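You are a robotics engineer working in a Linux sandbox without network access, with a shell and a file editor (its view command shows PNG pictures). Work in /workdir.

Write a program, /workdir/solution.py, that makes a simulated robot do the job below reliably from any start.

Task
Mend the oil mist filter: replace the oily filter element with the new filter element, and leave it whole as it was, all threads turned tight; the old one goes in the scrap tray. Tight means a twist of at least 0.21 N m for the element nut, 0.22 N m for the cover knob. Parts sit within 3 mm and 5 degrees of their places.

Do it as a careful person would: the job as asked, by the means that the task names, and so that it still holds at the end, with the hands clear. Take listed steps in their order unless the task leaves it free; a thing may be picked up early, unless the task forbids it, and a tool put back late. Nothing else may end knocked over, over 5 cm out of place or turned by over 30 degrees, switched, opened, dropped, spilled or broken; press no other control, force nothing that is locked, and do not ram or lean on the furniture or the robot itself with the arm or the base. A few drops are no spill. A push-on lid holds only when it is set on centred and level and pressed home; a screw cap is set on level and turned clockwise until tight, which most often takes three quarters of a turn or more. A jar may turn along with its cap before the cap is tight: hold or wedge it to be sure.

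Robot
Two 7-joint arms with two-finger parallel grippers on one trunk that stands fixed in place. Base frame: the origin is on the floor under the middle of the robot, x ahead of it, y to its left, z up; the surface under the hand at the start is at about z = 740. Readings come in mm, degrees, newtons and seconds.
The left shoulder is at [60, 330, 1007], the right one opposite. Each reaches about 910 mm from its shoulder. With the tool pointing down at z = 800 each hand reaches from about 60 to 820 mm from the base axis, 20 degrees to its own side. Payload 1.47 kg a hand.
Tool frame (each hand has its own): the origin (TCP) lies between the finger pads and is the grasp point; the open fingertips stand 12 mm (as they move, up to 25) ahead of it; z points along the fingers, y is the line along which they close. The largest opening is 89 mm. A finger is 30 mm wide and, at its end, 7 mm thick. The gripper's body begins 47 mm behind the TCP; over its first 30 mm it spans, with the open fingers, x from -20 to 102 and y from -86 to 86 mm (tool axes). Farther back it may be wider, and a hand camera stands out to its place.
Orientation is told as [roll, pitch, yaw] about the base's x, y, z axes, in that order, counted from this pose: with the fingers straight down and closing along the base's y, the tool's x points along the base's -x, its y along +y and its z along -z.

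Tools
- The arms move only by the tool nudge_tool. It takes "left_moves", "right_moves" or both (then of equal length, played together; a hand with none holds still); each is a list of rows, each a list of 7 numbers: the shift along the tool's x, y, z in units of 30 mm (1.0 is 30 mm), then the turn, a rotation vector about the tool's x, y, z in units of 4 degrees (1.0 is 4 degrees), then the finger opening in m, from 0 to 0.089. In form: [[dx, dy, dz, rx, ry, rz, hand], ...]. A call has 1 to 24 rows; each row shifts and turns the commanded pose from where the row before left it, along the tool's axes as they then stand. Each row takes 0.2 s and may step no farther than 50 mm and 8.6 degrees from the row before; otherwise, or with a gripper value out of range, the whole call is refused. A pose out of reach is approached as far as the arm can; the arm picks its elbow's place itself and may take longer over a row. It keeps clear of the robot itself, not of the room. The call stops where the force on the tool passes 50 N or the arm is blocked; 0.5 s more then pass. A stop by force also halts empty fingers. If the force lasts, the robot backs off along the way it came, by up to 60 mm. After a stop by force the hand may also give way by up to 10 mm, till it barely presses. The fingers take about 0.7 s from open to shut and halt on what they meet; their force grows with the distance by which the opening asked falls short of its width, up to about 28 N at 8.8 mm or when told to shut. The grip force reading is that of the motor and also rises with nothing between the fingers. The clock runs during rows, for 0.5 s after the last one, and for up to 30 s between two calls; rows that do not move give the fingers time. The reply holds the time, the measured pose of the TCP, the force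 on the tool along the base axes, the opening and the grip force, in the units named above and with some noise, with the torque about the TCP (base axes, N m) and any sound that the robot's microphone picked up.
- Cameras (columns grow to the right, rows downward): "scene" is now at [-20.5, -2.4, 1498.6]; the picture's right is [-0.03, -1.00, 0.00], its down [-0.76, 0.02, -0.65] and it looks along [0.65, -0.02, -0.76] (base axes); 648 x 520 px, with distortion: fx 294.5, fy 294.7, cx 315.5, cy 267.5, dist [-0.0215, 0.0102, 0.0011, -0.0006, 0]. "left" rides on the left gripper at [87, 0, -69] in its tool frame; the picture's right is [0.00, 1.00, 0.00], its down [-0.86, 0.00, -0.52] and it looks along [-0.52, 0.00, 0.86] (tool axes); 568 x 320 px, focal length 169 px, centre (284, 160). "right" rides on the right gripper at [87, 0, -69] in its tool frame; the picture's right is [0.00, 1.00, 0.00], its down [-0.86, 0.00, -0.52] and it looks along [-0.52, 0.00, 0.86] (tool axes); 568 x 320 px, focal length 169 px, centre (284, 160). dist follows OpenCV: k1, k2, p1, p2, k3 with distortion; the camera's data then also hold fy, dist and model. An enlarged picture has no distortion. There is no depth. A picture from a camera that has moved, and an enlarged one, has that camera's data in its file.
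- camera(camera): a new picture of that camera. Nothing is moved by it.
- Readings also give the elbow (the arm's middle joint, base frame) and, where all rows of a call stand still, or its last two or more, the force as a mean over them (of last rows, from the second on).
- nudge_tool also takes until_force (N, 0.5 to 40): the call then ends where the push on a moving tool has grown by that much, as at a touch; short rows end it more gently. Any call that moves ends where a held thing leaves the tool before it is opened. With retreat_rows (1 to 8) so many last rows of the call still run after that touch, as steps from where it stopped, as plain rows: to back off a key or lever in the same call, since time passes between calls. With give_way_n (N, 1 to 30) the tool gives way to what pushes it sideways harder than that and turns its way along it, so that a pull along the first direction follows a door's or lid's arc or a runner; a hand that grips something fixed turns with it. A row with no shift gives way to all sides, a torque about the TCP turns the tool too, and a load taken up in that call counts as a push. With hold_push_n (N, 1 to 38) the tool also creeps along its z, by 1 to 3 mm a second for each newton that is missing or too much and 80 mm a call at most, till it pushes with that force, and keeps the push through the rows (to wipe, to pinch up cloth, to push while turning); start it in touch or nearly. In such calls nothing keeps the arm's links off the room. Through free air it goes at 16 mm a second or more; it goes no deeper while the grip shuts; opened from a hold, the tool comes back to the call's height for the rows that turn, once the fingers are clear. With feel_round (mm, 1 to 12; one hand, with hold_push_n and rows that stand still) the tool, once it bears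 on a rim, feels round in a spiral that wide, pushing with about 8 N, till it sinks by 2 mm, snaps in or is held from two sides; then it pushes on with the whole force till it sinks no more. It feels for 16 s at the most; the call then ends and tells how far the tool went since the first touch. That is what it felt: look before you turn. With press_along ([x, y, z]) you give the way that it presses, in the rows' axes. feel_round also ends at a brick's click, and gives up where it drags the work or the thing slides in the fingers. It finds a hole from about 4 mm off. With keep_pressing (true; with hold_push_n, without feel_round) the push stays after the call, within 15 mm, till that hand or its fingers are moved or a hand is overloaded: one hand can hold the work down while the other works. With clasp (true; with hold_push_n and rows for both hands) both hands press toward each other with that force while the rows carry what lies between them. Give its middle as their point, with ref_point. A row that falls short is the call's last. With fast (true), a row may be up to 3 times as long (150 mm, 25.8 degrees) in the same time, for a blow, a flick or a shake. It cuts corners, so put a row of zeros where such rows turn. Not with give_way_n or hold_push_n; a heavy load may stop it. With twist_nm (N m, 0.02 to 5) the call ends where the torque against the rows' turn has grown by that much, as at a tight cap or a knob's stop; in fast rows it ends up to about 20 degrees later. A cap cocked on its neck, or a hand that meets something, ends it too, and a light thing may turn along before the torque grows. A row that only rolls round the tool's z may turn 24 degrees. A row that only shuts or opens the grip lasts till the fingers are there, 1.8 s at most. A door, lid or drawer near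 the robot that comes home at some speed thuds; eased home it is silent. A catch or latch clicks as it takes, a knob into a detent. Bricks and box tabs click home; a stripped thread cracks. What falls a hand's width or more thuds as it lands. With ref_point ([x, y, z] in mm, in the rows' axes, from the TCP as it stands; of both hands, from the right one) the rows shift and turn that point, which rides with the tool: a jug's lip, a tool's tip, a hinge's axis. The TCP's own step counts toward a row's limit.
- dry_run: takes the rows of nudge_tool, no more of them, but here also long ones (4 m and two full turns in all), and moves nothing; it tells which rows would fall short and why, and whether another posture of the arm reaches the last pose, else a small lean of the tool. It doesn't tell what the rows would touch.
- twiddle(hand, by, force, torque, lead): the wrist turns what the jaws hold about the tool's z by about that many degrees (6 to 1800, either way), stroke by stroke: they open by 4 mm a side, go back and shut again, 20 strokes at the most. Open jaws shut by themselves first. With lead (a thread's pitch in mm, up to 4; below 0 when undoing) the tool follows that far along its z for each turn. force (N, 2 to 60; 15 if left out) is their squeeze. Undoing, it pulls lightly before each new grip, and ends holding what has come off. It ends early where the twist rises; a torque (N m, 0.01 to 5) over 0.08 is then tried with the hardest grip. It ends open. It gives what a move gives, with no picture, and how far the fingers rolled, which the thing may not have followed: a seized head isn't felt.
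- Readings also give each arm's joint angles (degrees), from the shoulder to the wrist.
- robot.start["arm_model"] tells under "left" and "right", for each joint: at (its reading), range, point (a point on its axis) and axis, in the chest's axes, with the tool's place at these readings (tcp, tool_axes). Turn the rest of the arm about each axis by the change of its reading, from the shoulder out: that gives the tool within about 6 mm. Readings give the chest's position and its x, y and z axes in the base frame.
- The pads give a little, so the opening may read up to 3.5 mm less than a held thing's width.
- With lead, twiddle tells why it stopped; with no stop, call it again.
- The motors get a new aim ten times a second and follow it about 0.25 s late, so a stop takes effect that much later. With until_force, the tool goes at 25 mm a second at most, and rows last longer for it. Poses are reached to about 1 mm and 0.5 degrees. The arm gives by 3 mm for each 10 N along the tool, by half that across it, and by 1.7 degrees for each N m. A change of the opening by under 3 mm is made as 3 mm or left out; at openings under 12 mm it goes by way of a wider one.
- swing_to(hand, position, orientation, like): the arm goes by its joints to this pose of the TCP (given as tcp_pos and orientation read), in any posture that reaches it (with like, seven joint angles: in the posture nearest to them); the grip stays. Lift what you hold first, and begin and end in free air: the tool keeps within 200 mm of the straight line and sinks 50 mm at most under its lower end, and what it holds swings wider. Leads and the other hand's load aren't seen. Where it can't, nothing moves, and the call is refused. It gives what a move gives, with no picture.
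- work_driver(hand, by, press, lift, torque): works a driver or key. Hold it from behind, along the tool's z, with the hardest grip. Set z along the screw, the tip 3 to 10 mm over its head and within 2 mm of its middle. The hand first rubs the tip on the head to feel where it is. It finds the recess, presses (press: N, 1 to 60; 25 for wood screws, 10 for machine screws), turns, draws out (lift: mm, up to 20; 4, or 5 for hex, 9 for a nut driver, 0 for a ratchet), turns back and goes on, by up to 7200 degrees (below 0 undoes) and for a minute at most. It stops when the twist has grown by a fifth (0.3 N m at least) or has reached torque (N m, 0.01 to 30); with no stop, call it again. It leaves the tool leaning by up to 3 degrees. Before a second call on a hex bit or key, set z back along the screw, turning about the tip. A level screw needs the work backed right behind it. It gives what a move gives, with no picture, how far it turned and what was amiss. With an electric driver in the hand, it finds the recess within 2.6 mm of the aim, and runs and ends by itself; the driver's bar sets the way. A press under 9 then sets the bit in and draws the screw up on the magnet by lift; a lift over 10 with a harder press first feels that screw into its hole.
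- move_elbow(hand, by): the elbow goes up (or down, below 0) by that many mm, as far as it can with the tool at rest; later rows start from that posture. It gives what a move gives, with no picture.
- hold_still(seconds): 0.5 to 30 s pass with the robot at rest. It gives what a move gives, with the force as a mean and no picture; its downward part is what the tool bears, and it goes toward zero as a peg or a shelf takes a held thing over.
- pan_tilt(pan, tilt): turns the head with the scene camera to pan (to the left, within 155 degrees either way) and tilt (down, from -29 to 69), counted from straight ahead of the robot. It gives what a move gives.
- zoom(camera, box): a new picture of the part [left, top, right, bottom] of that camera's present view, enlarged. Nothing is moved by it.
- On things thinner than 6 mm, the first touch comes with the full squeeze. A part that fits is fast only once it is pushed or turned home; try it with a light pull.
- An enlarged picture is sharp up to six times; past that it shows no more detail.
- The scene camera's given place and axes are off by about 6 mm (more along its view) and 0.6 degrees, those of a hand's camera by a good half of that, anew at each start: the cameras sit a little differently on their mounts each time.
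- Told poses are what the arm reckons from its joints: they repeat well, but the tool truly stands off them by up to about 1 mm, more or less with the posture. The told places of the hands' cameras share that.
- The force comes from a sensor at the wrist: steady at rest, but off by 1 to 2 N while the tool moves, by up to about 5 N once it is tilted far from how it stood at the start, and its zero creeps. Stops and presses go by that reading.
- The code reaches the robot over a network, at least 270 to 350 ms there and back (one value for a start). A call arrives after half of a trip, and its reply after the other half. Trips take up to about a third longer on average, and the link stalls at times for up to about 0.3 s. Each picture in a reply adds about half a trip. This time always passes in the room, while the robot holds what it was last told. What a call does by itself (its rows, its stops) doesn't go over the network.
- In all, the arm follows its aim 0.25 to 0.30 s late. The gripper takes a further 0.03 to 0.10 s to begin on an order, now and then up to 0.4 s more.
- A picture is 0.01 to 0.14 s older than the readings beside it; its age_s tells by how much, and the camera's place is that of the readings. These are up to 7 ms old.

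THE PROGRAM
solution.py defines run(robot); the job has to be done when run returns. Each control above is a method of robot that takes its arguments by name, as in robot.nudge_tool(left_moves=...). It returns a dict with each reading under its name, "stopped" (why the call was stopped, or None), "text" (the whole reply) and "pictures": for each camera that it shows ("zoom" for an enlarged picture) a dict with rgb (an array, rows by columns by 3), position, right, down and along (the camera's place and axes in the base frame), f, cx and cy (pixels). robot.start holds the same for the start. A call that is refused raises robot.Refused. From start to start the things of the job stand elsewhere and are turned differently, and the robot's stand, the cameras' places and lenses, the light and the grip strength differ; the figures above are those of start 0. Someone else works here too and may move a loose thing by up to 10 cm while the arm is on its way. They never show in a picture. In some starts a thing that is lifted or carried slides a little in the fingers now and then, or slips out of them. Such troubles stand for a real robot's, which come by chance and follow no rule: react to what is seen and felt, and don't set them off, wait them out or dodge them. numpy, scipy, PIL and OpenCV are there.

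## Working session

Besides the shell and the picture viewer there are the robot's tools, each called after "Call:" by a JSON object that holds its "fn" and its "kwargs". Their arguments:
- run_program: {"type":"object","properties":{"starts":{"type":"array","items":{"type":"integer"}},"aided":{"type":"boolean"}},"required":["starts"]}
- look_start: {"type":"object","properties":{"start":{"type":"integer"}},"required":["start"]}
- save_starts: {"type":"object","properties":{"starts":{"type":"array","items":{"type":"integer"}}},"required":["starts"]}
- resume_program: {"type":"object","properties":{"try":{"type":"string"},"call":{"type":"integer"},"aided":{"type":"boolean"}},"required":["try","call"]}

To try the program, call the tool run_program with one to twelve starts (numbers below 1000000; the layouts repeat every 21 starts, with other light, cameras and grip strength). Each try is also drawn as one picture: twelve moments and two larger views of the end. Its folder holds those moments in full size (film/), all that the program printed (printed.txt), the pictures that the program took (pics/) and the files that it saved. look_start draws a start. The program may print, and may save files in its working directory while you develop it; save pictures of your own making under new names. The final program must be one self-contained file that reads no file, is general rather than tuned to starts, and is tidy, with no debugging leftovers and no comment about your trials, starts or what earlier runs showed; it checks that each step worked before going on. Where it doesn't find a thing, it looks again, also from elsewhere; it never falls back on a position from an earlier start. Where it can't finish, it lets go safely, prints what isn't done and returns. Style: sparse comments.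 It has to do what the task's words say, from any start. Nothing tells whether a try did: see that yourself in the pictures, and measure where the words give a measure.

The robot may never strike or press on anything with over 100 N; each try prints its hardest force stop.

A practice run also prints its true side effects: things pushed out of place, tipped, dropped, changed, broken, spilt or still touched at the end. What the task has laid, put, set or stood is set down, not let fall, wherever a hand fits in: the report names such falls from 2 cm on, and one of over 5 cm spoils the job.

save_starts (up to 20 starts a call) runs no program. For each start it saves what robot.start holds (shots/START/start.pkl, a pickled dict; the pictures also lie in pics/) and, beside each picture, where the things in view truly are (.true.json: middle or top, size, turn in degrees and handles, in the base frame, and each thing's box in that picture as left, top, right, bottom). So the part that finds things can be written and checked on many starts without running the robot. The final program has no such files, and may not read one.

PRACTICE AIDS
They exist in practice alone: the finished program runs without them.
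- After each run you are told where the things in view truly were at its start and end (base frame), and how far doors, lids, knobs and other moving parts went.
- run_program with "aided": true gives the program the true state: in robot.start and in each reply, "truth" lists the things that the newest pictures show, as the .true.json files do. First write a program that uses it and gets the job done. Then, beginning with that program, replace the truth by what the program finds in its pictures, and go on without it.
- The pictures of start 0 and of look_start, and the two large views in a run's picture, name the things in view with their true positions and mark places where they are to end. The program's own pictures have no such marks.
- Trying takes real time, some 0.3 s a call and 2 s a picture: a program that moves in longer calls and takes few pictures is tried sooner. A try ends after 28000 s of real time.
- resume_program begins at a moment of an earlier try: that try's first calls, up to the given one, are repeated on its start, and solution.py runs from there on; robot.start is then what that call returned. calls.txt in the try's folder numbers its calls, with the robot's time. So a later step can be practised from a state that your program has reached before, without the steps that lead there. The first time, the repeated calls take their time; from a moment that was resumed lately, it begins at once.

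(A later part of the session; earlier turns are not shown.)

View /workdir/runs/014_start7/film.png

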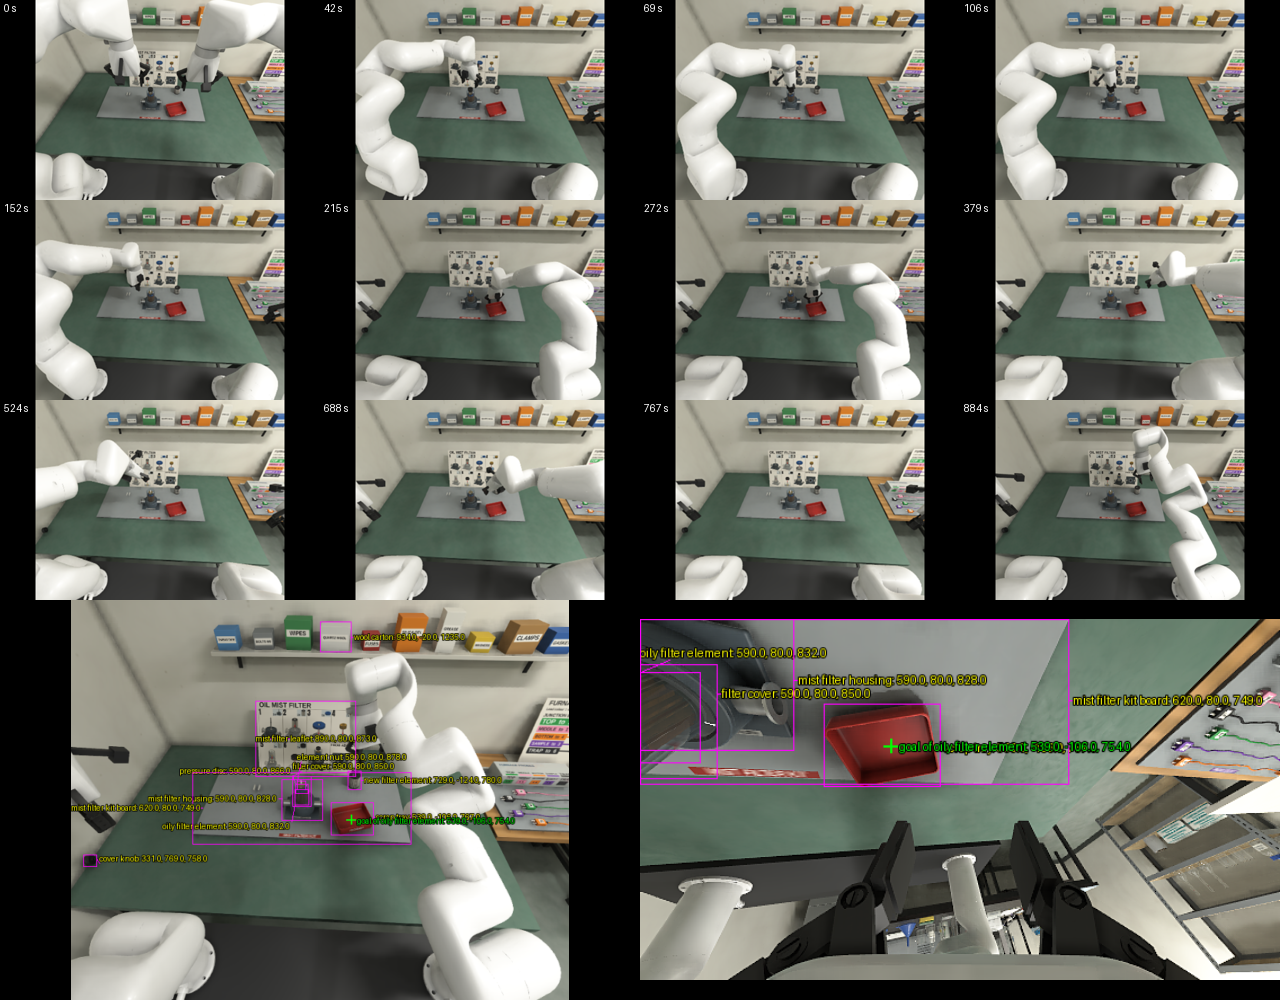

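```bash
cd /workdir && wc -l src/*.py && cat src/a_head.py src/b_parts.py src/c_view.py
```

```text
   69 src/a_head.py
   94 src/b_parts.py
  171 src/c_view.py
  183 src/d_find.py
   82 src/e_hand.py
  187 src/f_arm.py
  149 src/g_bench.py
  534 src/h_job.py
 1469 total
"""Replaces the element of the oil mist filter. Lengths are in mm, angles in degrees, poses in the base frame."""
from collections import defaultdict, namedtuple
from functools import cache, cached_property

import cv2
import numpy as np
from scipy.optimize import least_squares
from scipy.spatial.transform import Rotation as Rot

UP = np.array([0.0, 0.0, 1.0])
TABLE, BOARD, BOARD_DEPTH = 740.0, 750.0, 330.0

Pose = namedtuple('Pose', 'centre axis')
Tool = namedtuple('Tool', 'at axes')
Grasp = namedtuple('Grasp', 'tool grip gap')


class Trouble(Exception):
    """A step did not work."""


class Slipped(Trouble):
    """The hand has lost what it held."""


class Lost(Trouble):
    """A part is nowhere to be seen."""


def norm(v):
    return np.linalg.norm(v, axis=-1)


def unit(v):
    return v / (norm(v)[..., None] + 1e-9)


def turn(axis, angle):
    return Rot.from_rotvec(np.multiply(axis, angle), degrees=True).as_matrix()


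def angle_between(a, b):
    return np.degrees(np.arccos(np.clip(a @ b, -1, 1)))


def turn_onto(a, b):
    return turn(unit(np.cross(a, b)), angle_between(a, b))


def heading(angle):
    angle = np.radians(angle)
    return np.stack([np.cos(angle), np.sin(angle), np.zeros_like(angle)], -1)


def bearing_of(v):
    return np.degrees(np.arctan2(v[..., 1], v[..., 0]))


def wrap(angle):
    return (angle + 180) % 360 - 180


def grid(*ranges):
    return np.stack(np.meshgrid(*ranges, indexing='ij'), -1).reshape(-1, len(ranges))


BENCH = grid(np.arange(200.0, 1000, 2.5), np.arange(-500.0, 800, 2.5), [0.0]).reshape(320, 520, 3)


# The elevations of the eye from which a circle on a turned part can be seen.
TOP, FOOT, SIDE, ANY = (-90, 180), (-180, 90), (-65, 65), (-180, 180)
TOP_FACE, FOOT_FACE, BOSS = (25, 155), (-155, -25), (-180, 22)

# Bounds of log brightness, log red/green and log blue/green, all against the grey board.
COLOURS = {
    'black': ((-9, -0.42), (-0.15, 0.13), (-0.13, 0.11)),
    'blue': ((-9, 9), (-9, -0.12), (0.2, 9)),
    'brass': ((-9, 9), (-0.08, 0.32), (-9, -0.22)),
    'brown': ((-9, 0), (0.25, 0.7), (-9, -0.22)),
    'pale': ((-0.5, 9), (-0.12, 0.13), (-0.2, 0.08)),
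    'red': ((-9, 9), (0.4, 9), (-0.25, 0.4)),
    'green': ((-9, 9), (-9, -0.1), (-9, 0.05)),
    'grey': ((-1.2, 0.5), (-0.11, 0.11), (-0.11, 0.11)),
}


class Shape:
    """A turned shape: its circular edges, straight walls and painted circles, with heights counted from its middle."""

    def __init__(self, rings, walls=(), paint=()):
        self.rings, self.walls, self.paint = list(rings), list(walls), list(paint)

    def marks(self, step):
        """Rows of radius, height, bearing, lowest and highest eye, side of a wall (or 0) and colour (or -1)."""
        rows = []
        for r, h, seen, *colour in self.rings + self.paint:
            n = max(6, int(2 * np.pi * r / step / (2 if colour else 1)))
            shade = list(COLOURS).index(colour[0]) if colour else -1
            rows += [(r, h, (k + 0.5) * 2 * np.pi / n, *np.radians(seen), 0, shade) for k in range(n)]
        for r, low, high in self.walls:
            n = max(1, round((high - low) / step))
            rows += [(r, low + (k + 0.5) * (high - low) / n, 0, -4, 4, side, -1) for k in range(n) for side in (-1, 1)]
        return np.array(rows, np.float32).T

    def raised(self, by):
        return Shape([(r, h + by, seen) for r, h, seen in self.rings], [(r, a + by, b + by) for r, a, b in self.walls],
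                     [(r, h + by, seen, colour) for r, h, seen, colour in self.paint])

    def __add__(self, other):
        return Shape(self.rings + other.rings, self.walls + other.walls, self.paint + other.paint)


def element_shape(pleats):
    return Shape([(22.6, 30, TOP), (22.6, -30, FOOT), (9.7, 30, TOP_FACE), (9.7, -30, FOOT_FACE), (21.5, 26, SIDE),
                  (21.5, -26, SIDE), (10, -30, (91, 107)), (10, 30, (-107, -91))], [(22.5, -30, 30)],
                 [(17, 30, TOP_FACE, 'black'), (17, -30, FOOT_FACE, 'black'),
                  (21, 12, SIDE, pleats), (21, 0, SIDE, pleats), (21, -12, SIDE, pleats)])


KNOB_SHAPE = Shape([(16.4, 10.4, (-60, 65)), (16.4, 10.4, (120, 180)), (17.6, 8.5, (85, 120)), (17.2, -6, FOOT),
                    (8.3, -10.5, BOSS), (3.6, -10.5, FOOT_FACE)], [(17.6, -6, 9)],
                   [(11, 10.5, TOP_FACE, 'black'), (13, -6.5, FOOT_FACE, 'black'), (17, 2, SIDE, 'black')])
NUT_SHAPE = Shape([(13.6, 8, TOP), (4.7, 8, TOP_FACE), (13.6, -4, FOOT), (7.5, -8, BOSS), (4.7, -8, FOOT_FACE)],
                  [(13.8, -4, 8)], [(9, 8, TOP_FACE, 'brass'), (11, -4, FOOT_FACE, 'brass'), (13.5, 2, SIDE, 'brass')])
DISC_SHAPE = Shape([(21.3, 3.7, TOP), (5.8, 3.7, TOP_FACE), (21.5, -3.7, FOOT), (5.8, -3.7, FOOT_FACE)], [(22, -4, 4)],
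                   [(14, 4, TOP_FACE, 'blue'), (14, -4, FOOT_FACE, 'blue'), (22, 0, SIDE, 'blue')])
COVER_SHAPE = Shape([(28.7, 45.5, ANY), (26, 45.5, (70, 125)), (3.7, 48, (70, 110)), (34, -48, FOOT), (33.5, -44, TOP),
                     (26, -48, FOOT_FACE), (26, -48, (91, 115)), (29.8, -48, (91, 115))], [(29, -42, 46)])
HOUSING_SHAPE = Shape([(45.8, 57, TOP), (36.5, 58, TOP_FACE)])
ROD_SHAPE = Shape([(2.6, 157, TOP)], [(3, 138, 156)])
FILTER_SHAPE = HOUSING_SHAPE + KNOB_SHAPE.raised(158.5) + Shape([(21.5, 120, TOP)], [(29, 60, 146)], [(19, 120, ANY, 'blue')])
ROD_TOP, PITCH, STROKE = 157.0, 1.0, 300
LEAD = PITCH * STROKE / 360
TIGHT = 0.235


class Part:
    """A part of the filter. Fitted, its middle is `seat` over the board; `thread` is the length that it screws down.

    It is worked with the TCP `hold` over its middle and the fingers upright, or leaning by at least `tilt`.
    """

    def __init__(self, name, shape, radius, half, seat, tilt, hold, thread=0, symmetric=False):
        self.name, self.shape, self.radius, self.half, self.seat = name, shape, radius, half, seat
        self.tilt, self.hold, self.thread, self.symmetric = tilt, hold, thread, symmetric
        self.girth = max(radius, *(ring[0] for ring in shape.rings))
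        self.size = np.hypot(radius, half)
        self.gap = 2 * self.girth + 16
        self.overlap = half + 22 - hold

    def depth(self, rise):
        """How far its lowest point lies under its middle, given the upward share of its axis."""
        return self.half * np.abs(rise) + self.girth * np.sqrt(np.maximum(1 - np.square(rise), 0))


KNOB = Part('cover knob', KNOB_SHAPE, 18, 10.5, 158.5, 0, 16.7, thread=6)
COVER = Part('filter cover', COVER_SHAPE, 29, 48, 100, 20, 30)
NUT = Part('element nut', NUT_SHAPE, 14, 8, 128, 0, 19.7, thread=7)
DISC = Part('pressure disc', DISC_SHAPE, 22, 4, 116, 0, 20.9, symmetric=True)
OLD = Part('oily element', element_shape('brown'), 23, 30, 82, 30, 29, symmetric=True)
NEW = Part('new element', element_shape('pale'), 23, 30, 82, 20, 31, symmetric=True)


class View:
    """A picture with its camera. The mount is the camera's error of place and aim; the white is the board's colour."""

    def __init__(self, picture, mount, white):
        self.rgb = np.asarray(picture['rgb'], np.float32)
        self.told_at = np.array(picture['position'], float)
        self.told_axes = Rot.from_matrix(np.array([picture[k] for k in ('right', 'down', 'along')]).T).as_matrix()
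        self.f, self.mid = picture['f'], np.array([picture['cx'], picture['cy']], float)
        self.white = white
        self.blind = np.zeros(self.rgb.shape[:2], np.uint8)
        self.cues = {}
        self.correct(mount)

    def correct(self, mount):
        self.at = self.told_at + self.told_axes @ mount[:3]
        self.axes = self.told_axes @ turn(mount[3:], 1)

    def project(self, points):
        v = (points - self.at) @ self.axes
        return v[..., :2] / np.maximum(v[..., 2:], 1.0) * self.f + self.mid - 0.5

    def ground(self, uv, z):
        uv = (np.asarray(uv, float) + 0.5 - self.mid) / self.f
        ray = np.concatenate([uv, np.ones(uv.shape[:-1] + (1,))], -1) @ self.axes.T
        return self.at + ray * (z - self.at[2]) / np.minimum(ray[..., 2:], -1e-3)

    def scale(self, point):
        return self.f / max((point - self.at) @ self.axes[:, 2], 20.0)

    def hide(self, points):
        hull = cv2.convexHull(np.clip(self.project(points), -9999, 9999).astype(np.int32))
        cv2.fillConvexPoly(self.blind, hull, 1)

    def pixels(self, uv):
        """The row and column of each place, and whether the picture shows the room there."""
        height, width = self.blind.shape
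        col = np.clip(uv[..., 0] + 0.5, 0, width - 1).astype(np.int32)
        row = np.clip(uv[..., 1] + 0.5, 0, height - 1).astype(np.int32)
        return row, col, (col > 1) & (row > 1) & (col < width - 2) & (row < height - 2) & (self.blind[row, col] == 0)

    @cached_property
    def smooth(self):
        return cv2.GaussianBlur(self.rgb, (0, 0), 1.0)

    def sample(self, uv):
        uv = uv.astype(np.float32)
        return cv2.remap(self.smooth, uv[..., 0], uv[..., 1], cv2.INTER_LINEAR, borderMode=cv2.BORDER_REPLICATE)

    @cached_property
    def colours(self):
        r, g, b = np.log((self.smooth + 4) / (self.white + 4)).transpose(2, 0, 1)
        features = ((r + g + b) / 3, 0.25), (r - g, 0.1), (b - g, 0.1)
        return {name: np.prod([np.clip(0.5 + np.minimum(x - low, high - x) / soft, 0, 1)
                               for (x, soft), (low, high) in zip(features, bounds)], 0).astype(np.float32)
                for name, bounds in COLOURS.items()}

    def cue_maps(self, slack):
        """Edge evidence in eight directions, spread over the slack (pixels) and less in clutter; then the colours."""
        slack = int(np.clip(round(slack), 1, 12))
        if slack not in self.cues:
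            shade = np.log(cv2.GaussianBlur(self.rgb, (0, 0), 0.6 + 0.12 * slack) + 25)
            gx, gy = cv2.Sobel(shade, -1, 1, 0), cv2.Sobel(shade, -1, 0, 1)
            slope = np.array([norm(gx * np.sin(a) - gy * np.cos(a)) for a in np.arange(8) * np.pi / 8], np.float32)
            edges = np.maximum(slope - np.roll(slope, 4, 0), 0) ** 2
            edges /= edges + (2.5 * np.median(slope[:, ::4, ::4]) + 0.02) ** 2
            edges *= (slope.max(0) / (cv2.dilate(slope.max(0), np.ones((3, 3))) + 1e-6)) ** 3
            pad = cv2.getStructuringElement(cv2.MORPH_ELLIPSE, (slack + 1 | 1,) * 2)
            edges = np.array([cv2.GaussianBlur(cv2.dilate(e, pad), (0, 0), 0.4 + 0.25 * slack) for e in edges])
            clutter = cv2.GaussianBlur(edges.mean(0), (0, 0), 6 + 3 * slack)
            self.cues[slack] = np.concatenate([edges - clutter, list(self.colours.values())])
        return self.cues[slack]


def outline(marks, centres, axes, eye):
    """For each pose: the points of the marks, their tangents, and whether they show to the eye."""
    r, h, bearing, low, high, side, _ = marks
    to_eye = (eye - centres).astype(np.float32)
    axes = axes.astype(np.float32)
    above = (to_eye * axes).sum(-1, keepdims=True)
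    radial = to_eye - above * axes + np.float32([1e-3, 2e-3, 3e-3])
    away = norm(radial)[:, None]
    frame = np.stack([unit(radial), np.cross(axes, unit(radial)), axes], 1)
    wall = side != 0
    bearing = bearing + side * np.arccos(np.minimum(r / away, 1))
    c, s = np.cos(bearing), np.sin(bearing)
    elevation = np.arctan2(above - h, away * c - r)
    shows = (elevation >= low) & (elevation <= high) & (~wall | (away > 1.2 * r))
    points = np.stack([r * c, r * s, h + 0 * c], -1) @ frame + centres[:, None].astype(np.float32)
    return points, np.stack([-s * ~wall, c * ~wall, wall + 0 * c], -1) @ frame, shows


def match(views, shape, centres, axes, slack, step=8.0):
    """How well the pictures bear out the shape in each pose, from 0 to 1; edges may be off by the slack."""
    marks = shape.marks(step)
    colour = marks[6].astype(np.int32)
    kinds = (colour[:, None] == np.unique(colour)).astype(np.float32)
    found, sought = np.zeros((2, len(centres), kinds.shape[1]))
    for view in views:
        scale = view.scale(np.median(centres, 0))
        maps = view.cue_maps(2 * slack * scale)
        for k in range(0, len(centres), 2000):
            batch = slice(k, k + 2000)
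            points, tangents, shows = outline(marks, centres[batch], axes[batch], view.at)
            uv = view.project(points)
            run = view.project(points + tangents) - uv
            direction = np.round(np.arctan2(run[..., 1], run[..., 0]) * (8 / np.pi)).astype(np.int32) % 8
            row, col, in_view = view.pixels(uv)
            weight = shows * np.where(colour < 0, norm(run) / scale, 1) * np.where(in_view, 1, 0.25)
            found[batch] += (maps[np.where(colour < 0, direction, 8 + colour), row, col] * in_view * weight) @ kinds
            sought[batch] += weight @ kinds
    paint = (found[:, 1:] + 1.6) / (sought[:, 1:] + 2)
    return found[:, 0] / (sought[:, 0] + 1e-6) * np.prod(0.25 + 0.75 * paint, 1)


def find_edges(view, uv, normal, reach):
    """Along each normal, the offset (pixels) of the likeliest edge within reach, and its strength from 0 to 1."""
    steps = np.arange(-np.ceil(reach) - 2, np.ceil(reach) + 2.1, 0.5)
    along = np.stack([-normal[:, 1], normal[:, 0]], -1)
    line = uv[:, None] + normal[:, None] * steps[None, :, None]
    shade = sum(view.sample(line + k * along[:, None]) for k in (-2.0, 0.0, 2.0)) / 3
    slope = norm(shade[:, 4:] - shade[:, :-4])
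    steps = steps[2:-2]
    strength = slope / (slope + 3.0 + 0.02 * shade.mean((1, 2))[:, None])
    peak = np.zeros_like(slope, bool)
    peak[:, 1:-1] = (slope[:, 1:-1] >= slope[:, :-2]) & (slope[:, 1:-1] > slope[:, 2:])
    best = np.argmax(peak * (0.02 * np.log1p(slope) + strength) * np.exp(-0.35 * (steps / reach) ** 2), 1)
    best = np.clip(best, 1, len(steps) - 2)
    row = np.arange(len(uv))
    a, b, c = slope[row, best - 1], slope[row, best], slope[row, best + 1]
    shift = np.clip(0.25 * (a - c) / np.minimum(a - 2 * b + c, -1e-6), -0.5, 0.5)
    return steps[best] + shift, strength[row, best] * peak[row, best]


def fit_edges(views, shape, place, start, spread, reaches=(2.5, 1.8, 1.2, 0.8), usual=0.0):
    """Fits the numbers that place() makes a pose of, near their usual values, so that the outline lies on edges."""
    marks = shape.marks(1.5)
    marks = marks[:, marks[6] < 0]
    x = np.array(start, float)
    for reach in reaches:
        centre, axis = place(x)
        found = []
        for view in views:
            points, tangents, shows = (a[0] for a in outline(marks, centre[None], axis[None], view.at))
            uv, scale = view.project(points), view.scale(centre)
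            run = view.project(points + 0.2 * tangents) - uv
            keep = shows & view.pixels(uv)[2]
            if keep.sum() > 10:
                uv, run = uv[keep], run[keep]
                normal = unit(run[:, ::-1] * [1, -1])
                shift, strength = find_edges(view, uv, normal, max(reach * scale, 1.5))
                weight = strength ** 2 * np.minimum(norm(run) * 5 / scale, 1)
                soft = np.full(len(uv), np.hypot(0.15 + 0.2 * reach, 0.6 / scale))
                found.append((view, points[keep] - centre, uv + normal * shift[:, None], normal / scale, weight, soft))
        if not found:
            break
        weight, soft = (np.concatenate([f[k] for f in found]) for k in (4, 5))

        def misses(y):
            c, a = place(y)
            lean = turn_onto(axis, a)
            return np.concatenate([((v.project(c + off @ lean.T) - uv) * n).sum(1) for v, off, uv, n, *_ in found])

        prior = 8.0 / np.square(spread)
        for _ in range(4):
            miss = misses(x)
            slope = np.array([misses(x + d) - miss for d in 0.05 * np.eye(len(x))]) / 0.05
            pull = slope * weight / (1 + (miss / soft) ** 2) ** 2 / soft ** 2
            x = x - np.linalg.solve(pull @ slope.T + np.diag(prior), pull @ miss + prior * (x - usual))
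    return x
```

```bash
cd /workdir && cat src/d_find.py src/e_hand.py src/f_arm.py
```

```text
def best_upright(views, shape, centre, reach, slack):
    """The best matching place for an upright shape at the centre's height and within reach of it, with its score."""
    span = np.arange(-reach, reach + 0.1, slack)
    centres = centre + grid(span, span, [0.0])
    scores = match(views, shape, centres, np.tile(UP, (len(centres), 1)), slack, min(3 + 2 * slack, 8))
    return centres[scores.argmax()], scores.max()


def score_of(views, shape, pose):
    return float(match(views, shape, pose.centre[None], pose.axis[None], 0.8, 3.0)[0])


def calibrate(views, filter_at):
    """Finds the filter's place and the camera's mount from views of the knob taken all round it."""
    knob = filter_at + KNOB.seat * UP
    seen = [v.project(best_upright([v], KNOB.shape, knob, 20, 1.0)[0] + KNOB.half * UP) for v in views]
    start, spread = np.r_[filter_at, np.zeros(6)], np.array([10, 10, 2, 4, 4, 4, 0.4, 0.4, 0.4])

    def place(x):
        for view in views:
            view.correct(x[3:])
        return Pose(x[:3], UP)

    def misses(x):
        top = place(x).centre + (KNOB.seat + KNOB.half) * UP
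        return np.concatenate([(v.project(top) - uv) / v.scale(top) for v, uv in zip(views, seen)] + [(x - start) / spread])

    x = least_squares(misses, start, loss='soft_l1').x
    shape = KNOB.shape.raised(KNOB.seat) + HOUSING_SHAPE
    x = fit_edges(views, shape, place, x, spread, (3, 2.5, 2, 1.5, 1, 0.8), start)
    knob = Pose(place(x).centre + KNOB.seat * UP, UP)
    return x[:3], x[3:], min(score_of([v], KNOB.shape, knob) for v in views)


def evolve(views, part, centres, axes, slacks=(4.0, 3.0, 2.0, 1.4, 1.0)):
    """Breeds the best of the given poses into ever better ones."""
    rng = np.random.default_rng(0)
    for slack in slacks:
        best = np.argsort(-match(views, part.shape, centres, axes, slack, 3 + 1.5 * slack))[:80].repeat(50)
        stray = rng.uniform(0, slack, (len(best), 1)) * (np.arange(len(best)) % 50 > 0)[:, None]
        centres = centres[best] + stray * rng.normal(size=(len(best), 3))
        axes = unit(axes[best] + stray * 1.5 / part.size * rng.normal(size=(len(best), 3)))
    best = match(views, part.shape, centres, axes, slacks[-1], 4.0).argmax()
    return Pose(centres[best], axes[best])


def fit_pose(views, shape, pose, shift=(3, 3, 3), lean=5.0):
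    """Refines a pose, which is expected to be right within the given shifts and lean."""
    across = turn_onto(UP, pose.axis * np.copysign(1, pose.axis[2]))[:, :2]

    def place(x):
        return Pose(pose.centre + x[:3], turn(across @ x[3:], 1) @ pose.axis)

    return place(fit_edges(views, shape, place, np.zeros(5), np.r_[shift, lean, lean]))


def fit_grip(view, part, tool, grip):
    """How the part lies in the fingers. Only clear evidence counts for a slide, and clearer still for a twist."""
    pitch = pitch_of(grip)
    ways = np.array([pitched(pitch + 90), grip.axis])

    def slid(x):
        return Pose(grip.centre + x[..., :2] @ ways, pitched(pitch + x[..., 2]))

    def place(x):
        return Pose(tool.at + slid(x).centre @ tool.axes.T, slid(x).axis @ tool.axes.T)

    twists = [-24, -18, -13, -9, -6, -3, 0, 3, 6, 9, 13, 18, 24]
    slides = grid(np.arange(-14, 14.1), np.arange(-max(round(part.overlap), 14), 8.1), twists)
    odd = np.abs(slides) > [1.5, 1.5, 1]
    scores = match([view], part.shape, *place(slides), 0.8, 4.0) * (1 - odd @ [0.08, 0.1, 0.12] - 0.004 * norm(slides))
    best = slides[scores.argmax()]
    x = fit_edges([view], part.shape, place, best, np.where(odd[scores.argmax()], 2, [1, 0.5, 0.4]), (1.2, 0.8, 0.5), best)
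    return slid(x) if score_of([view], part.shape, place(x)) > 0.15 else grip


def board_colour(view):
    """The colour of the grey board: that of most of the bench in front of the robot that is not green."""
    row, col, in_view = view.pixels(view.project(grid(np.arange(480, 800, 8.0), np.arange(-150, 450, 8.0), [BOARD])))
    rgb = view.smooth[row[in_view], col[in_view]]
    return np.median(rgb[rgb[:, 1] < 0.53 * (rgb[:, 0] + rgb[:, 2])], 0)


def plan_view(view, values, z):
    """The values that the picture has over the bench's map at this height; 0 where it shows nothing."""
    row, col, in_view = view.pixels(view.project(BENCH + z * UP))
    return values[row, col] * in_view


def patches(mask):
    """The outlines of a map's patches in the base frame, the largest first."""
    mask = cv2.morphologyEx(mask.astype(np.uint8), cv2.MORPH_CLOSE, np.ones((3, 3)))
    mask = cv2.morphologyEx(mask, cv2.MORPH_OPEN, np.ones((5, 5)))
    found = sorted(cv2.findContours(mask, cv2.RETR_EXTERNAL, cv2.CHAIN_APPROX_NONE)[0], key=cv2.contourArea, reverse=True)
    return [BENCH[c[:, 0, 1], c[:, 0, 0], :2].astype(np.float32) for c in found]


class Box:
    """An upright box round the given outline, with its longer side first."""

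    def __init__(self, points, low, high):
        middle, (a, b), yaw = cv2.minAreaRect(points)
        self.centre = np.array([*middle, (low + high) / 2])
        self.half = np.array([max(a, b), min(a, b), high - low]) / 2
        self.axes = turn(UP, yaw if a > b else yaw + 90)

    def corners(self, margin=0.0):
        return self.centre + (grid((-1, 1), (-1, 1), (-1, 1)) * (self.half + margin)) @ self.axes.T

    def outside(self, points):
        """How far the points lie outside the box's ground plan."""
        return (np.abs((points - self.centre) @ self.axes) - self.half)[..., :2].max(-1)


def find_tray(view):
    red = view.colours['red']
    for points in patches(np.minimum(plan_view(view, red, BOARD + 2), plan_view(view, red, BOARD + 35)) > 0.5):
        tray = Box(points, BOARD, BOARD + 35)
        if norm(tray.half[:2] - [63, 48]) < 12:
            return tray
    return None


def find_board(view, filter_at):
    """The board's far side merges with the leaflet, so that side is reckoned from its depth."""
    for points in patches((plan_view(view, view.colours['grey'], BOARD) > 0.5) & (BENCH[..., 0] < filter_at[0] + 110)):
        board = Box(points, TABLE, BOARD)
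        if board.outside(filter_at) < 0 and board.half[0] > 250:
            board.axes[:, 1] *= np.sign(board.axes[0, 1])
            board.centre += (BOARD_DEPTH / 2 - board.half[1]) * board.axes[:, 1]
            board.half[1] = BOARD_DEPTH / 2
            return board
    return None


def find_bare(view):
    """Where the bench's map shows bare board or table."""
    rough = norm(cv2.morphologyEx(np.log(view.smooth + 25), cv2.MORPH_GRADIENT, np.ones((3, 3))))
    return plan_view(view, (rough < 0.13) & (np.maximum(view.colours['grey'], view.colours['green']) > 0.3), BOARD)


def resting_poses(view, part, floor, count):
    """The likeliest poses, well apart, of the part standing or lying on the given points of the floor."""
    large = part.size > 30
    ways = [(part.half, UP), (part.half, -UP)] + [(part.girth, a) for a in heading(np.arange(0, 180, 12 if large else 20))]
    tints = [view.colours[mark[3]] for mark in part.shape.paint] or [np.ones_like(view.blind)]
    tinted = cv2.dilate(np.max(tints, 0), np.ones((9, 9))) > 0.5
    centres, axes = [], []
    for height, axis in ways:
        row, col, in_view = view.pixels(view.project(floor + height * UP))
        centres.append(floor[in_view & tinted[row, col]] + height * UP)
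        axes.append(np.tile(axis, (len(centres[-1]), 1)))
    centres, axes = np.vstack(centres), np.vstack(axes)
    scores = match([view], part.shape, centres, axes, 2.5, part.size / 5) if len(centres) else np.zeros(1)
    poses = []
    while len(poses) < count and scores.max() > 0.05:
        poses.append(Pose(centres[scores.argmax()], axes[scores.argmax()]))
        scores[norm(centres - poses[-1].centre) < part.size] = 0
    return poses


def any_pose(views, part, near, rise):
    """The best pose of the part on the first view's line of sight to a point, up to the given rise above it."""
    rng = np.random.default_rng(0)
    sight = views[0].at - near
    centres = near + rng.uniform(-12, rise, (40000, 1)) * sight / sight[2] + rng.normal(size=(40000, 3)) * part.size * [0.3, 0.3, 0]
    pose = evolve(views, part, centres, unit(rng.normal(size=(40000, 3))), (5.0, 4.0, 3.0, 2.0, 1.4, 1.0))
    if part.symmetric:
        return fit_pose(views, part.shape, Pose(pose.centre, pose.axis * np.copysign(1, pose.axis[2])))
    shifts = np.linspace(-8, 8, 100)[:, None] * pose.axis
    over = evolve(views, part, pose.centre + shifts, np.tile(-pose.axis, (100, 1)), (2.0, 1.4, 1.0))
    return max((fit_pose(views, part.shape, p) for p in (pose, over)), key=lambda p: way_up_score(views, part, p))


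def way_up_score(views, part, pose):
    """The score of a pose, with more weight on the boss under a knob or nut where that should be in sight."""
    score = score_of(views, part.shape, pose)
    boss = Shape([ring for ring in part.shape.rings if ring[2] == BOSS])
    if boss.rings and any(unit(v.at - pose.centre) @ pose.axis < 0.1 for v in views):
        score += score_of(views, boss, pose) - 0.2
    return score


DOWN = np.diag([-1.0, 1.0, -1.0])
CAMERA = Tool(np.array([86.7, 0.0, -69.3]), Rot.from_euler('xyz', [-31.14, 0, 90], degrees=True).as_matrix())
ROW_UNITS = np.array([30, 30, 30, 4, 4, 4, 1000])


def facing(bearing, tilt=0.0):
    """Tool axes with the camera towards the bearing and the fingers leaning that way by the tilt."""
    return turn(UP, bearing) @ turn([0, -1, 0], tilt) @ turn(UP, 180) @ DOWN


def facing_of(tool):
    return bearing_of(tool.axes[:, 1]) + 90


def rotation(a, b):
    return Rot.from_matrix(a.axes.T @ b.axes).as_rotvec(degrees=True)


def between(a, b, share):
    return Tool(a.at + share * (b.at - a.at), a.axes @ turn(rotation(a, b), share))


def raised(tool, by):
    return Tool(tool.at + by * UP, tool.axes)


def carried(tool, grip):
    """The pose of a part that has the given pose in the tool frame."""
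    return Pose(tool.at + tool.axes @ grip.centre, tool.axes @ grip.axis)


def holding(centre, axes, grip):
    """The tool that has a part, held in the given grip, at the centre."""
    return Tool(centre - axes @ grip.centre, axes)


def pitched(pitch):
    """A part's axis in the tool frame; upright when the fingers lean by the same angle."""
    return heading(pitch)[..., [1, 2, 0]] * [1, 1, -1]


def pitch_of(grip):
    return np.degrees(np.arctan2(grip.axis[0], -grip.axis[2]))


def working_grip(part, pitch=0):
    return Pose(-part.hold * pitched(pitch), pitched(pitch))


def tips(opening):
    """How far the fingertips stand ahead of the TCP."""
    return np.sqrt(55 ** 2 - (opening / 2 - 9.035) ** 2) - 30.04


def hand_blocks(opening):
    """The corners of the pads, links and palm in the tool frame."""
    end, inner = tips(opening), opening / 2
    blocks = [grid((-15.5, 15.5), (inner - 0.5, inner + 8), (end - 55, end + 0.5)),
              grid((-11, 11), (inner, inner + 13), (end - 55, end - 16)),
              np.vstack([grid((-12, 12), (inner + 5, inner + 28), (end - 60, end - 38)), grid((-14, 14), (15, 66), (-85,))])]
    return blocks + [b * [1, -1, 1] for b in blocks] + [grid((-20, 36), (-48, 48), (-70, -47))]


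@cache
def hand_points(*openings):
    """Points all over the hand with its camera and wrist, in the tool frame."""
    blocks = [grid((36, 102), (-35, 35), (-90, -47)), grid((-42, 42), (-48, 48), (-250, -110))]
    blocks += [block for opening in openings for block in hand_blocks(opening)]
    share = np.linspace(0, 1, 9)[:, None, None, None]
    return np.unique(np.vstack([(share * b + (1 - share) * b[:, None]).reshape(-1, 3) for b in blocks]), axis=0)


def cylinder(pose, radius, half):
    across = turn_onto(UP, pose.axis * np.copysign(1, pose.axis[2]))
    rim = radius * heading(np.arange(0, 360, 20)) @ across.T
    return pose.centre + np.vstack([rim + half * pose.axis, rim - half * pose.axis])


def part_points(part, pose):
    return np.vstack([cylinder(pose, r * part.girth, h * part.half) for r in (0.15, 0.55, 1) for h in (0, 0.33, 0.67, 1)])


class Arm:
    """One arm with its gripper and camera. The aim is the commanded pose, the tool the measured one."""

    def __init__(self, robot, side):
        self.robot, self.side = robot, side
        self.shoulder = np.array([60.0, 330.0 if side == 'left' else -330.0, 1007.0])
        at = np.array([520, 0.4 * self.shoulder[1], 1070])
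        self.home = Tool(at, facing(self.bearing(at), 35))
        self.mount, self.white, self.offsets = np.zeros(6), np.ones(3), []
        self.held, self.grip, self.gap = None, None, 89.0
        self.read(robot.start)
        self.aim = self.tool

    def read(self, reply):
        names = 'tcp_pos', 'orientation', 'wrist_force', 'torque', 'opening', 'joint angles'
        at, angles, force, torque, self.opening, joints = (reply[f'{self.side}_{name}'] for name in names)
        self.tool = Tool(np.array(at), Rot.from_euler('xyz', angles, degrees=True).as_matrix() @ DOWN)
        self.force, self.twist, self.wrist = np.array(force), torque[2], joints[6]
        self.wound = abs(joints[2]) > 90 or abs(joints[4]) > 120 or joints[5] < 5

    def bearing(self, point):
        return bearing_of(point - self.shoulder)

    def spin(self, tool):
        """How far the hand is turned from having its camera away from the shoulder."""
        return wrap(facing_of(tool) - self.bearing(tool.at))

    def posture(self, tool):
        """The distance from shoulder to wrist, and the wrist's bend in the arm's plane and across it."""
        out, fingers = heading(self.bearing(tool.at)), tool.axes[:, 2]
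        tilt = np.arctan2(fingers @ out, -fingers[2])
        wrist = tool.at - self.shoulder - 247 * fingers - 76 * (np.cos(tilt) * out + np.sin(tilt) * UP)
        stretch = norm(wrist)
        forearm = np.arctan2(wrist[2], wrist @ out) - np.arccos(min((351 ** 2 + stretch ** 2 - 298 ** 2) / 702 / stretch, 1))
        return stretch, np.degrees(forearm - tilt) + 77.3, 90 - angle_between(fingers, np.cross(UP, out))

    def strain(self, tool):
        """A cost for poses near the ends of the arm's range, or with a straight wrist at or just over them."""
        spin, (stretch, bend, skew) = abs(self.spin(tool)), self.posture(tool)
        if spin > 160 or not 230 < stretch < 640:
            return np.inf
        straight = max(18 - np.hypot(max(bend, -bend - 20, 0), skew), 0)
        return spin / 15 + max(stretch - 595, 300 - stretch, 0) / 3 + straight

    def rows(self, tools, step=45.0, swing=8.4):
        rows = []
        for a, b in zip([self.aim, *tools], tools):
            twist = rotation(a, b)
            n = int(max(1, np.ceil(norm(b.at - a.at) / step), np.ceil(norm(twist) / swing)))
            rows += [[*(b.at - a.at) / n @ a.axes @ turn(twist, k / n), *twist / n, self.gap] for k in range(n)]
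        return rows

    def roll_rows(self, angle, rate=24.0):
        n = max(1, int(np.ceil(abs(angle) / rate)))
        return n * [[0, 0, 0, 0, 0, angle / n, self.gap]]

    def rest_rows(self, count):
        return count * self.roll_rows(0)

    def moves(self, rows):
        return {f'{self.side}_moves': (np.array(rows) / ROW_UNITS).tolist()}

    def play(self, rows, **stops):
        """Runs rows of shift, turn and opening, and tells whether they were stopped."""
        for k in range(0, len(rows), 24):
            reply = self.robot.nudge_tool(**self.moves(rows[k:k + 24]), **stops)
            self.read(reply)
            for row in rows[k:k + 24]:
                self.aim = Tool(self.aim.at + self.aim.axes @ row[:3], self.aim.axes @ turn(row[3:6], 1))
            if reply['stopped'] or norm(self.aim.at - self.tool.at) > 7:
                self.aim = self.tool
            if self.held and (self.opening < 2 * self.held.radius - 8 or 'left the tool' in (reply['stopped'] or '')):
                self.held = None
                raise Slipped('it slipped out of the fingers')
            if reply['stopped']:
                return True
        return False

    def move(self, *tools, step=45.0, rest=0):
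        if self.play(self.rows(tools, step) + self.rest_rows(rest)):
            raise Trouble('the arm was stopped on its way')

    def reaches(self, tools):
        return 'fall short' not in self.robot.dry_run(**self.moves(self.rows(tools, 1000, 90)))['text']

    def settle(self, tool, within=0.5):
        """Goes to the pose and makes up for the joints' friction."""
        for _ in range(4):
            miss = norm((self.tool.at - tool.at) * [1, 1, 0.5])
            if miss < within and norm(rotation(self.tool, tool)) < within:
                break
            if norm(self.aim.at - tool.at) < 0.1 and miss < 4:
                self.aim = between(self.aim, self.tool, 0.8)
            self.move(tool, step=15, rest=2)
        if norm(self.tool.at - tool.at) > 3.5:
            raise Trouble('the hand does not come to rest where it should')
        self.aim = tool

    def feel(self, z, step=4.0, force=4.0):
        """Goes straight up or down to the height, and tells whether it met something first."""
        goal = raised(self.aim, z - self.aim.at[2])
        for attempt in range(4):
            before = self.tool.at[2]
            if not self.play(self.rows([goal], step if attempt == 0 else min(step, 3)), until_force=force):
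                return False
            self.aim = raised(goal, self.tool.at[2] - z)
            if attempt and abs(self.tool.at[2] - before) < 1.5:
                break
        return True

    def fingers(self, gap):
        self.gap = min(gap, 89.0)
        self.play(self.rest_rows(1))

    def shut_on(self, part, grip):
        self.fingers(0)
        if not 2 * part.radius - 4 < self.opening < 2 * part.girth + 3:
            raise Trouble('the fingers did not close on it')
        self.held, self.grip = part, grip

    def release(self, gap):
        self.held = None
        self.fingers(gap)

    def points(self):
        """Points all over the hand and its load, in the tool frame."""
        hand = hand_points(round(self.opening), round(self.gap or self.opening))
        return np.vstack([hand, part_points(self.held, self.grip)]) if self.held else hand

    def headroom(self):
        """The height to keep over other things; a load may slide down unnoticed."""
        return max(20, self.held.overlap + 6) if self.held else 20

    def swing_home(self):
        """Swings the arm over the middle of the bench, with its wrist unwound."""
        angles = Rot.from_matrix(self.home.axes @ DOWN).as_euler('xyz', degrees=True)
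        self.read(self.robot.swing_to(hand=self.side, position=self.home.at.tolist(), orientation=angles.tolist(),
                                      like=[20, -10, 0, 120, 0, 40, 0]))
        self.aim = self.home if norm(self.tool.at - self.home.at) < 7 else self.tool
        self.move(self.aim, rest=2)

    def retire(self):
        """Takes the hand up and back to its own side."""
        rest = np.array([250, 1.36 * self.shoulder[1], 1100])
        self.move(raised(self.aim, max(1000 - self.aim.at[2], 0)))
        self.move(Tool(rest, facing(facing_of(self.aim))))

    def picture(self, box=None):
        if box is None:
            return self.robot.camera(camera=self.side)['pictures'][self.side]
        return self.robot.zoom(camera=self.side, box=[int(edge) for edge in box])['pictures']['zoom']

    def view(self, picture):
        """Makes a view of a picture. Its camera's place also gives a fresher reading of the tool."""
        axes = Rot.from_matrix(np.array([picture[k] for k in ('right', 'down', 'along')]).T).as_matrix() @ CAMERA.axes.T
        at = picture['position'] - axes @ CAMERA.at
        self.offsets.append(at - self.tool.at)
        offset = np.median(self.offsets, 0)
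        self.tool = Tool(at - offset, axes)
        view = View({**picture, 'position': picture['position'] - offset}, self.mount, self.white)
        for block in hand_blocks(self.opening):
            view.hide(self.tool.at + block @ axes.T)
        return view

    def look(self, point=None, size=None):
        """A view of the hand's camera, enlarged to be `size` high around the point if one is given."""
        if point is None:
            return self.view(self.picture())
        v = ((point - self.tool.at) @ self.tool.axes - CAMERA.at) @ CAMERA.axes
        mid, depth = np.array([284, 160]), max(v[2], 20)
        half = mid * np.clip(169 * size / depth / 320, 1 / 6, 1)
        centre = np.clip(mid + 169 * v[:2] / depth, half, 2 * mid - half)
        return self.view(self.picture([*centre - half, *centre + half]))

    def look_wide(self):
        """The camera's whole view, pieced together from four enlarged quarters."""
        whole, quarters = self.picture(), []
        for top, left in grid((0, 160), (0, 284)):
            rgb = self.picture([left, top, left + 284, top + 160])['rgb']
            quarters.append(rgb * (whole['rgb'][top:top + 160, left:left + 284].mean() / rgb.mean()))
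        rgb = np.vstack([np.hstack(quarters[:2]), np.hstack(quarters[2:])])
        return self.view({**whole, 'rgb': rgb, **{k: 2 * whole[k] for k in ('f', 'cx', 'cy')}})

    def measure_grip(self):
        """Looks how the held part lies in the fingers now."""
        view = self.look(carried(self.tool, self.grip).centre, 40 + 2 * self.held.size)
        self.grip = fit_grip(view, self.held, self.tool, self.grip)
```

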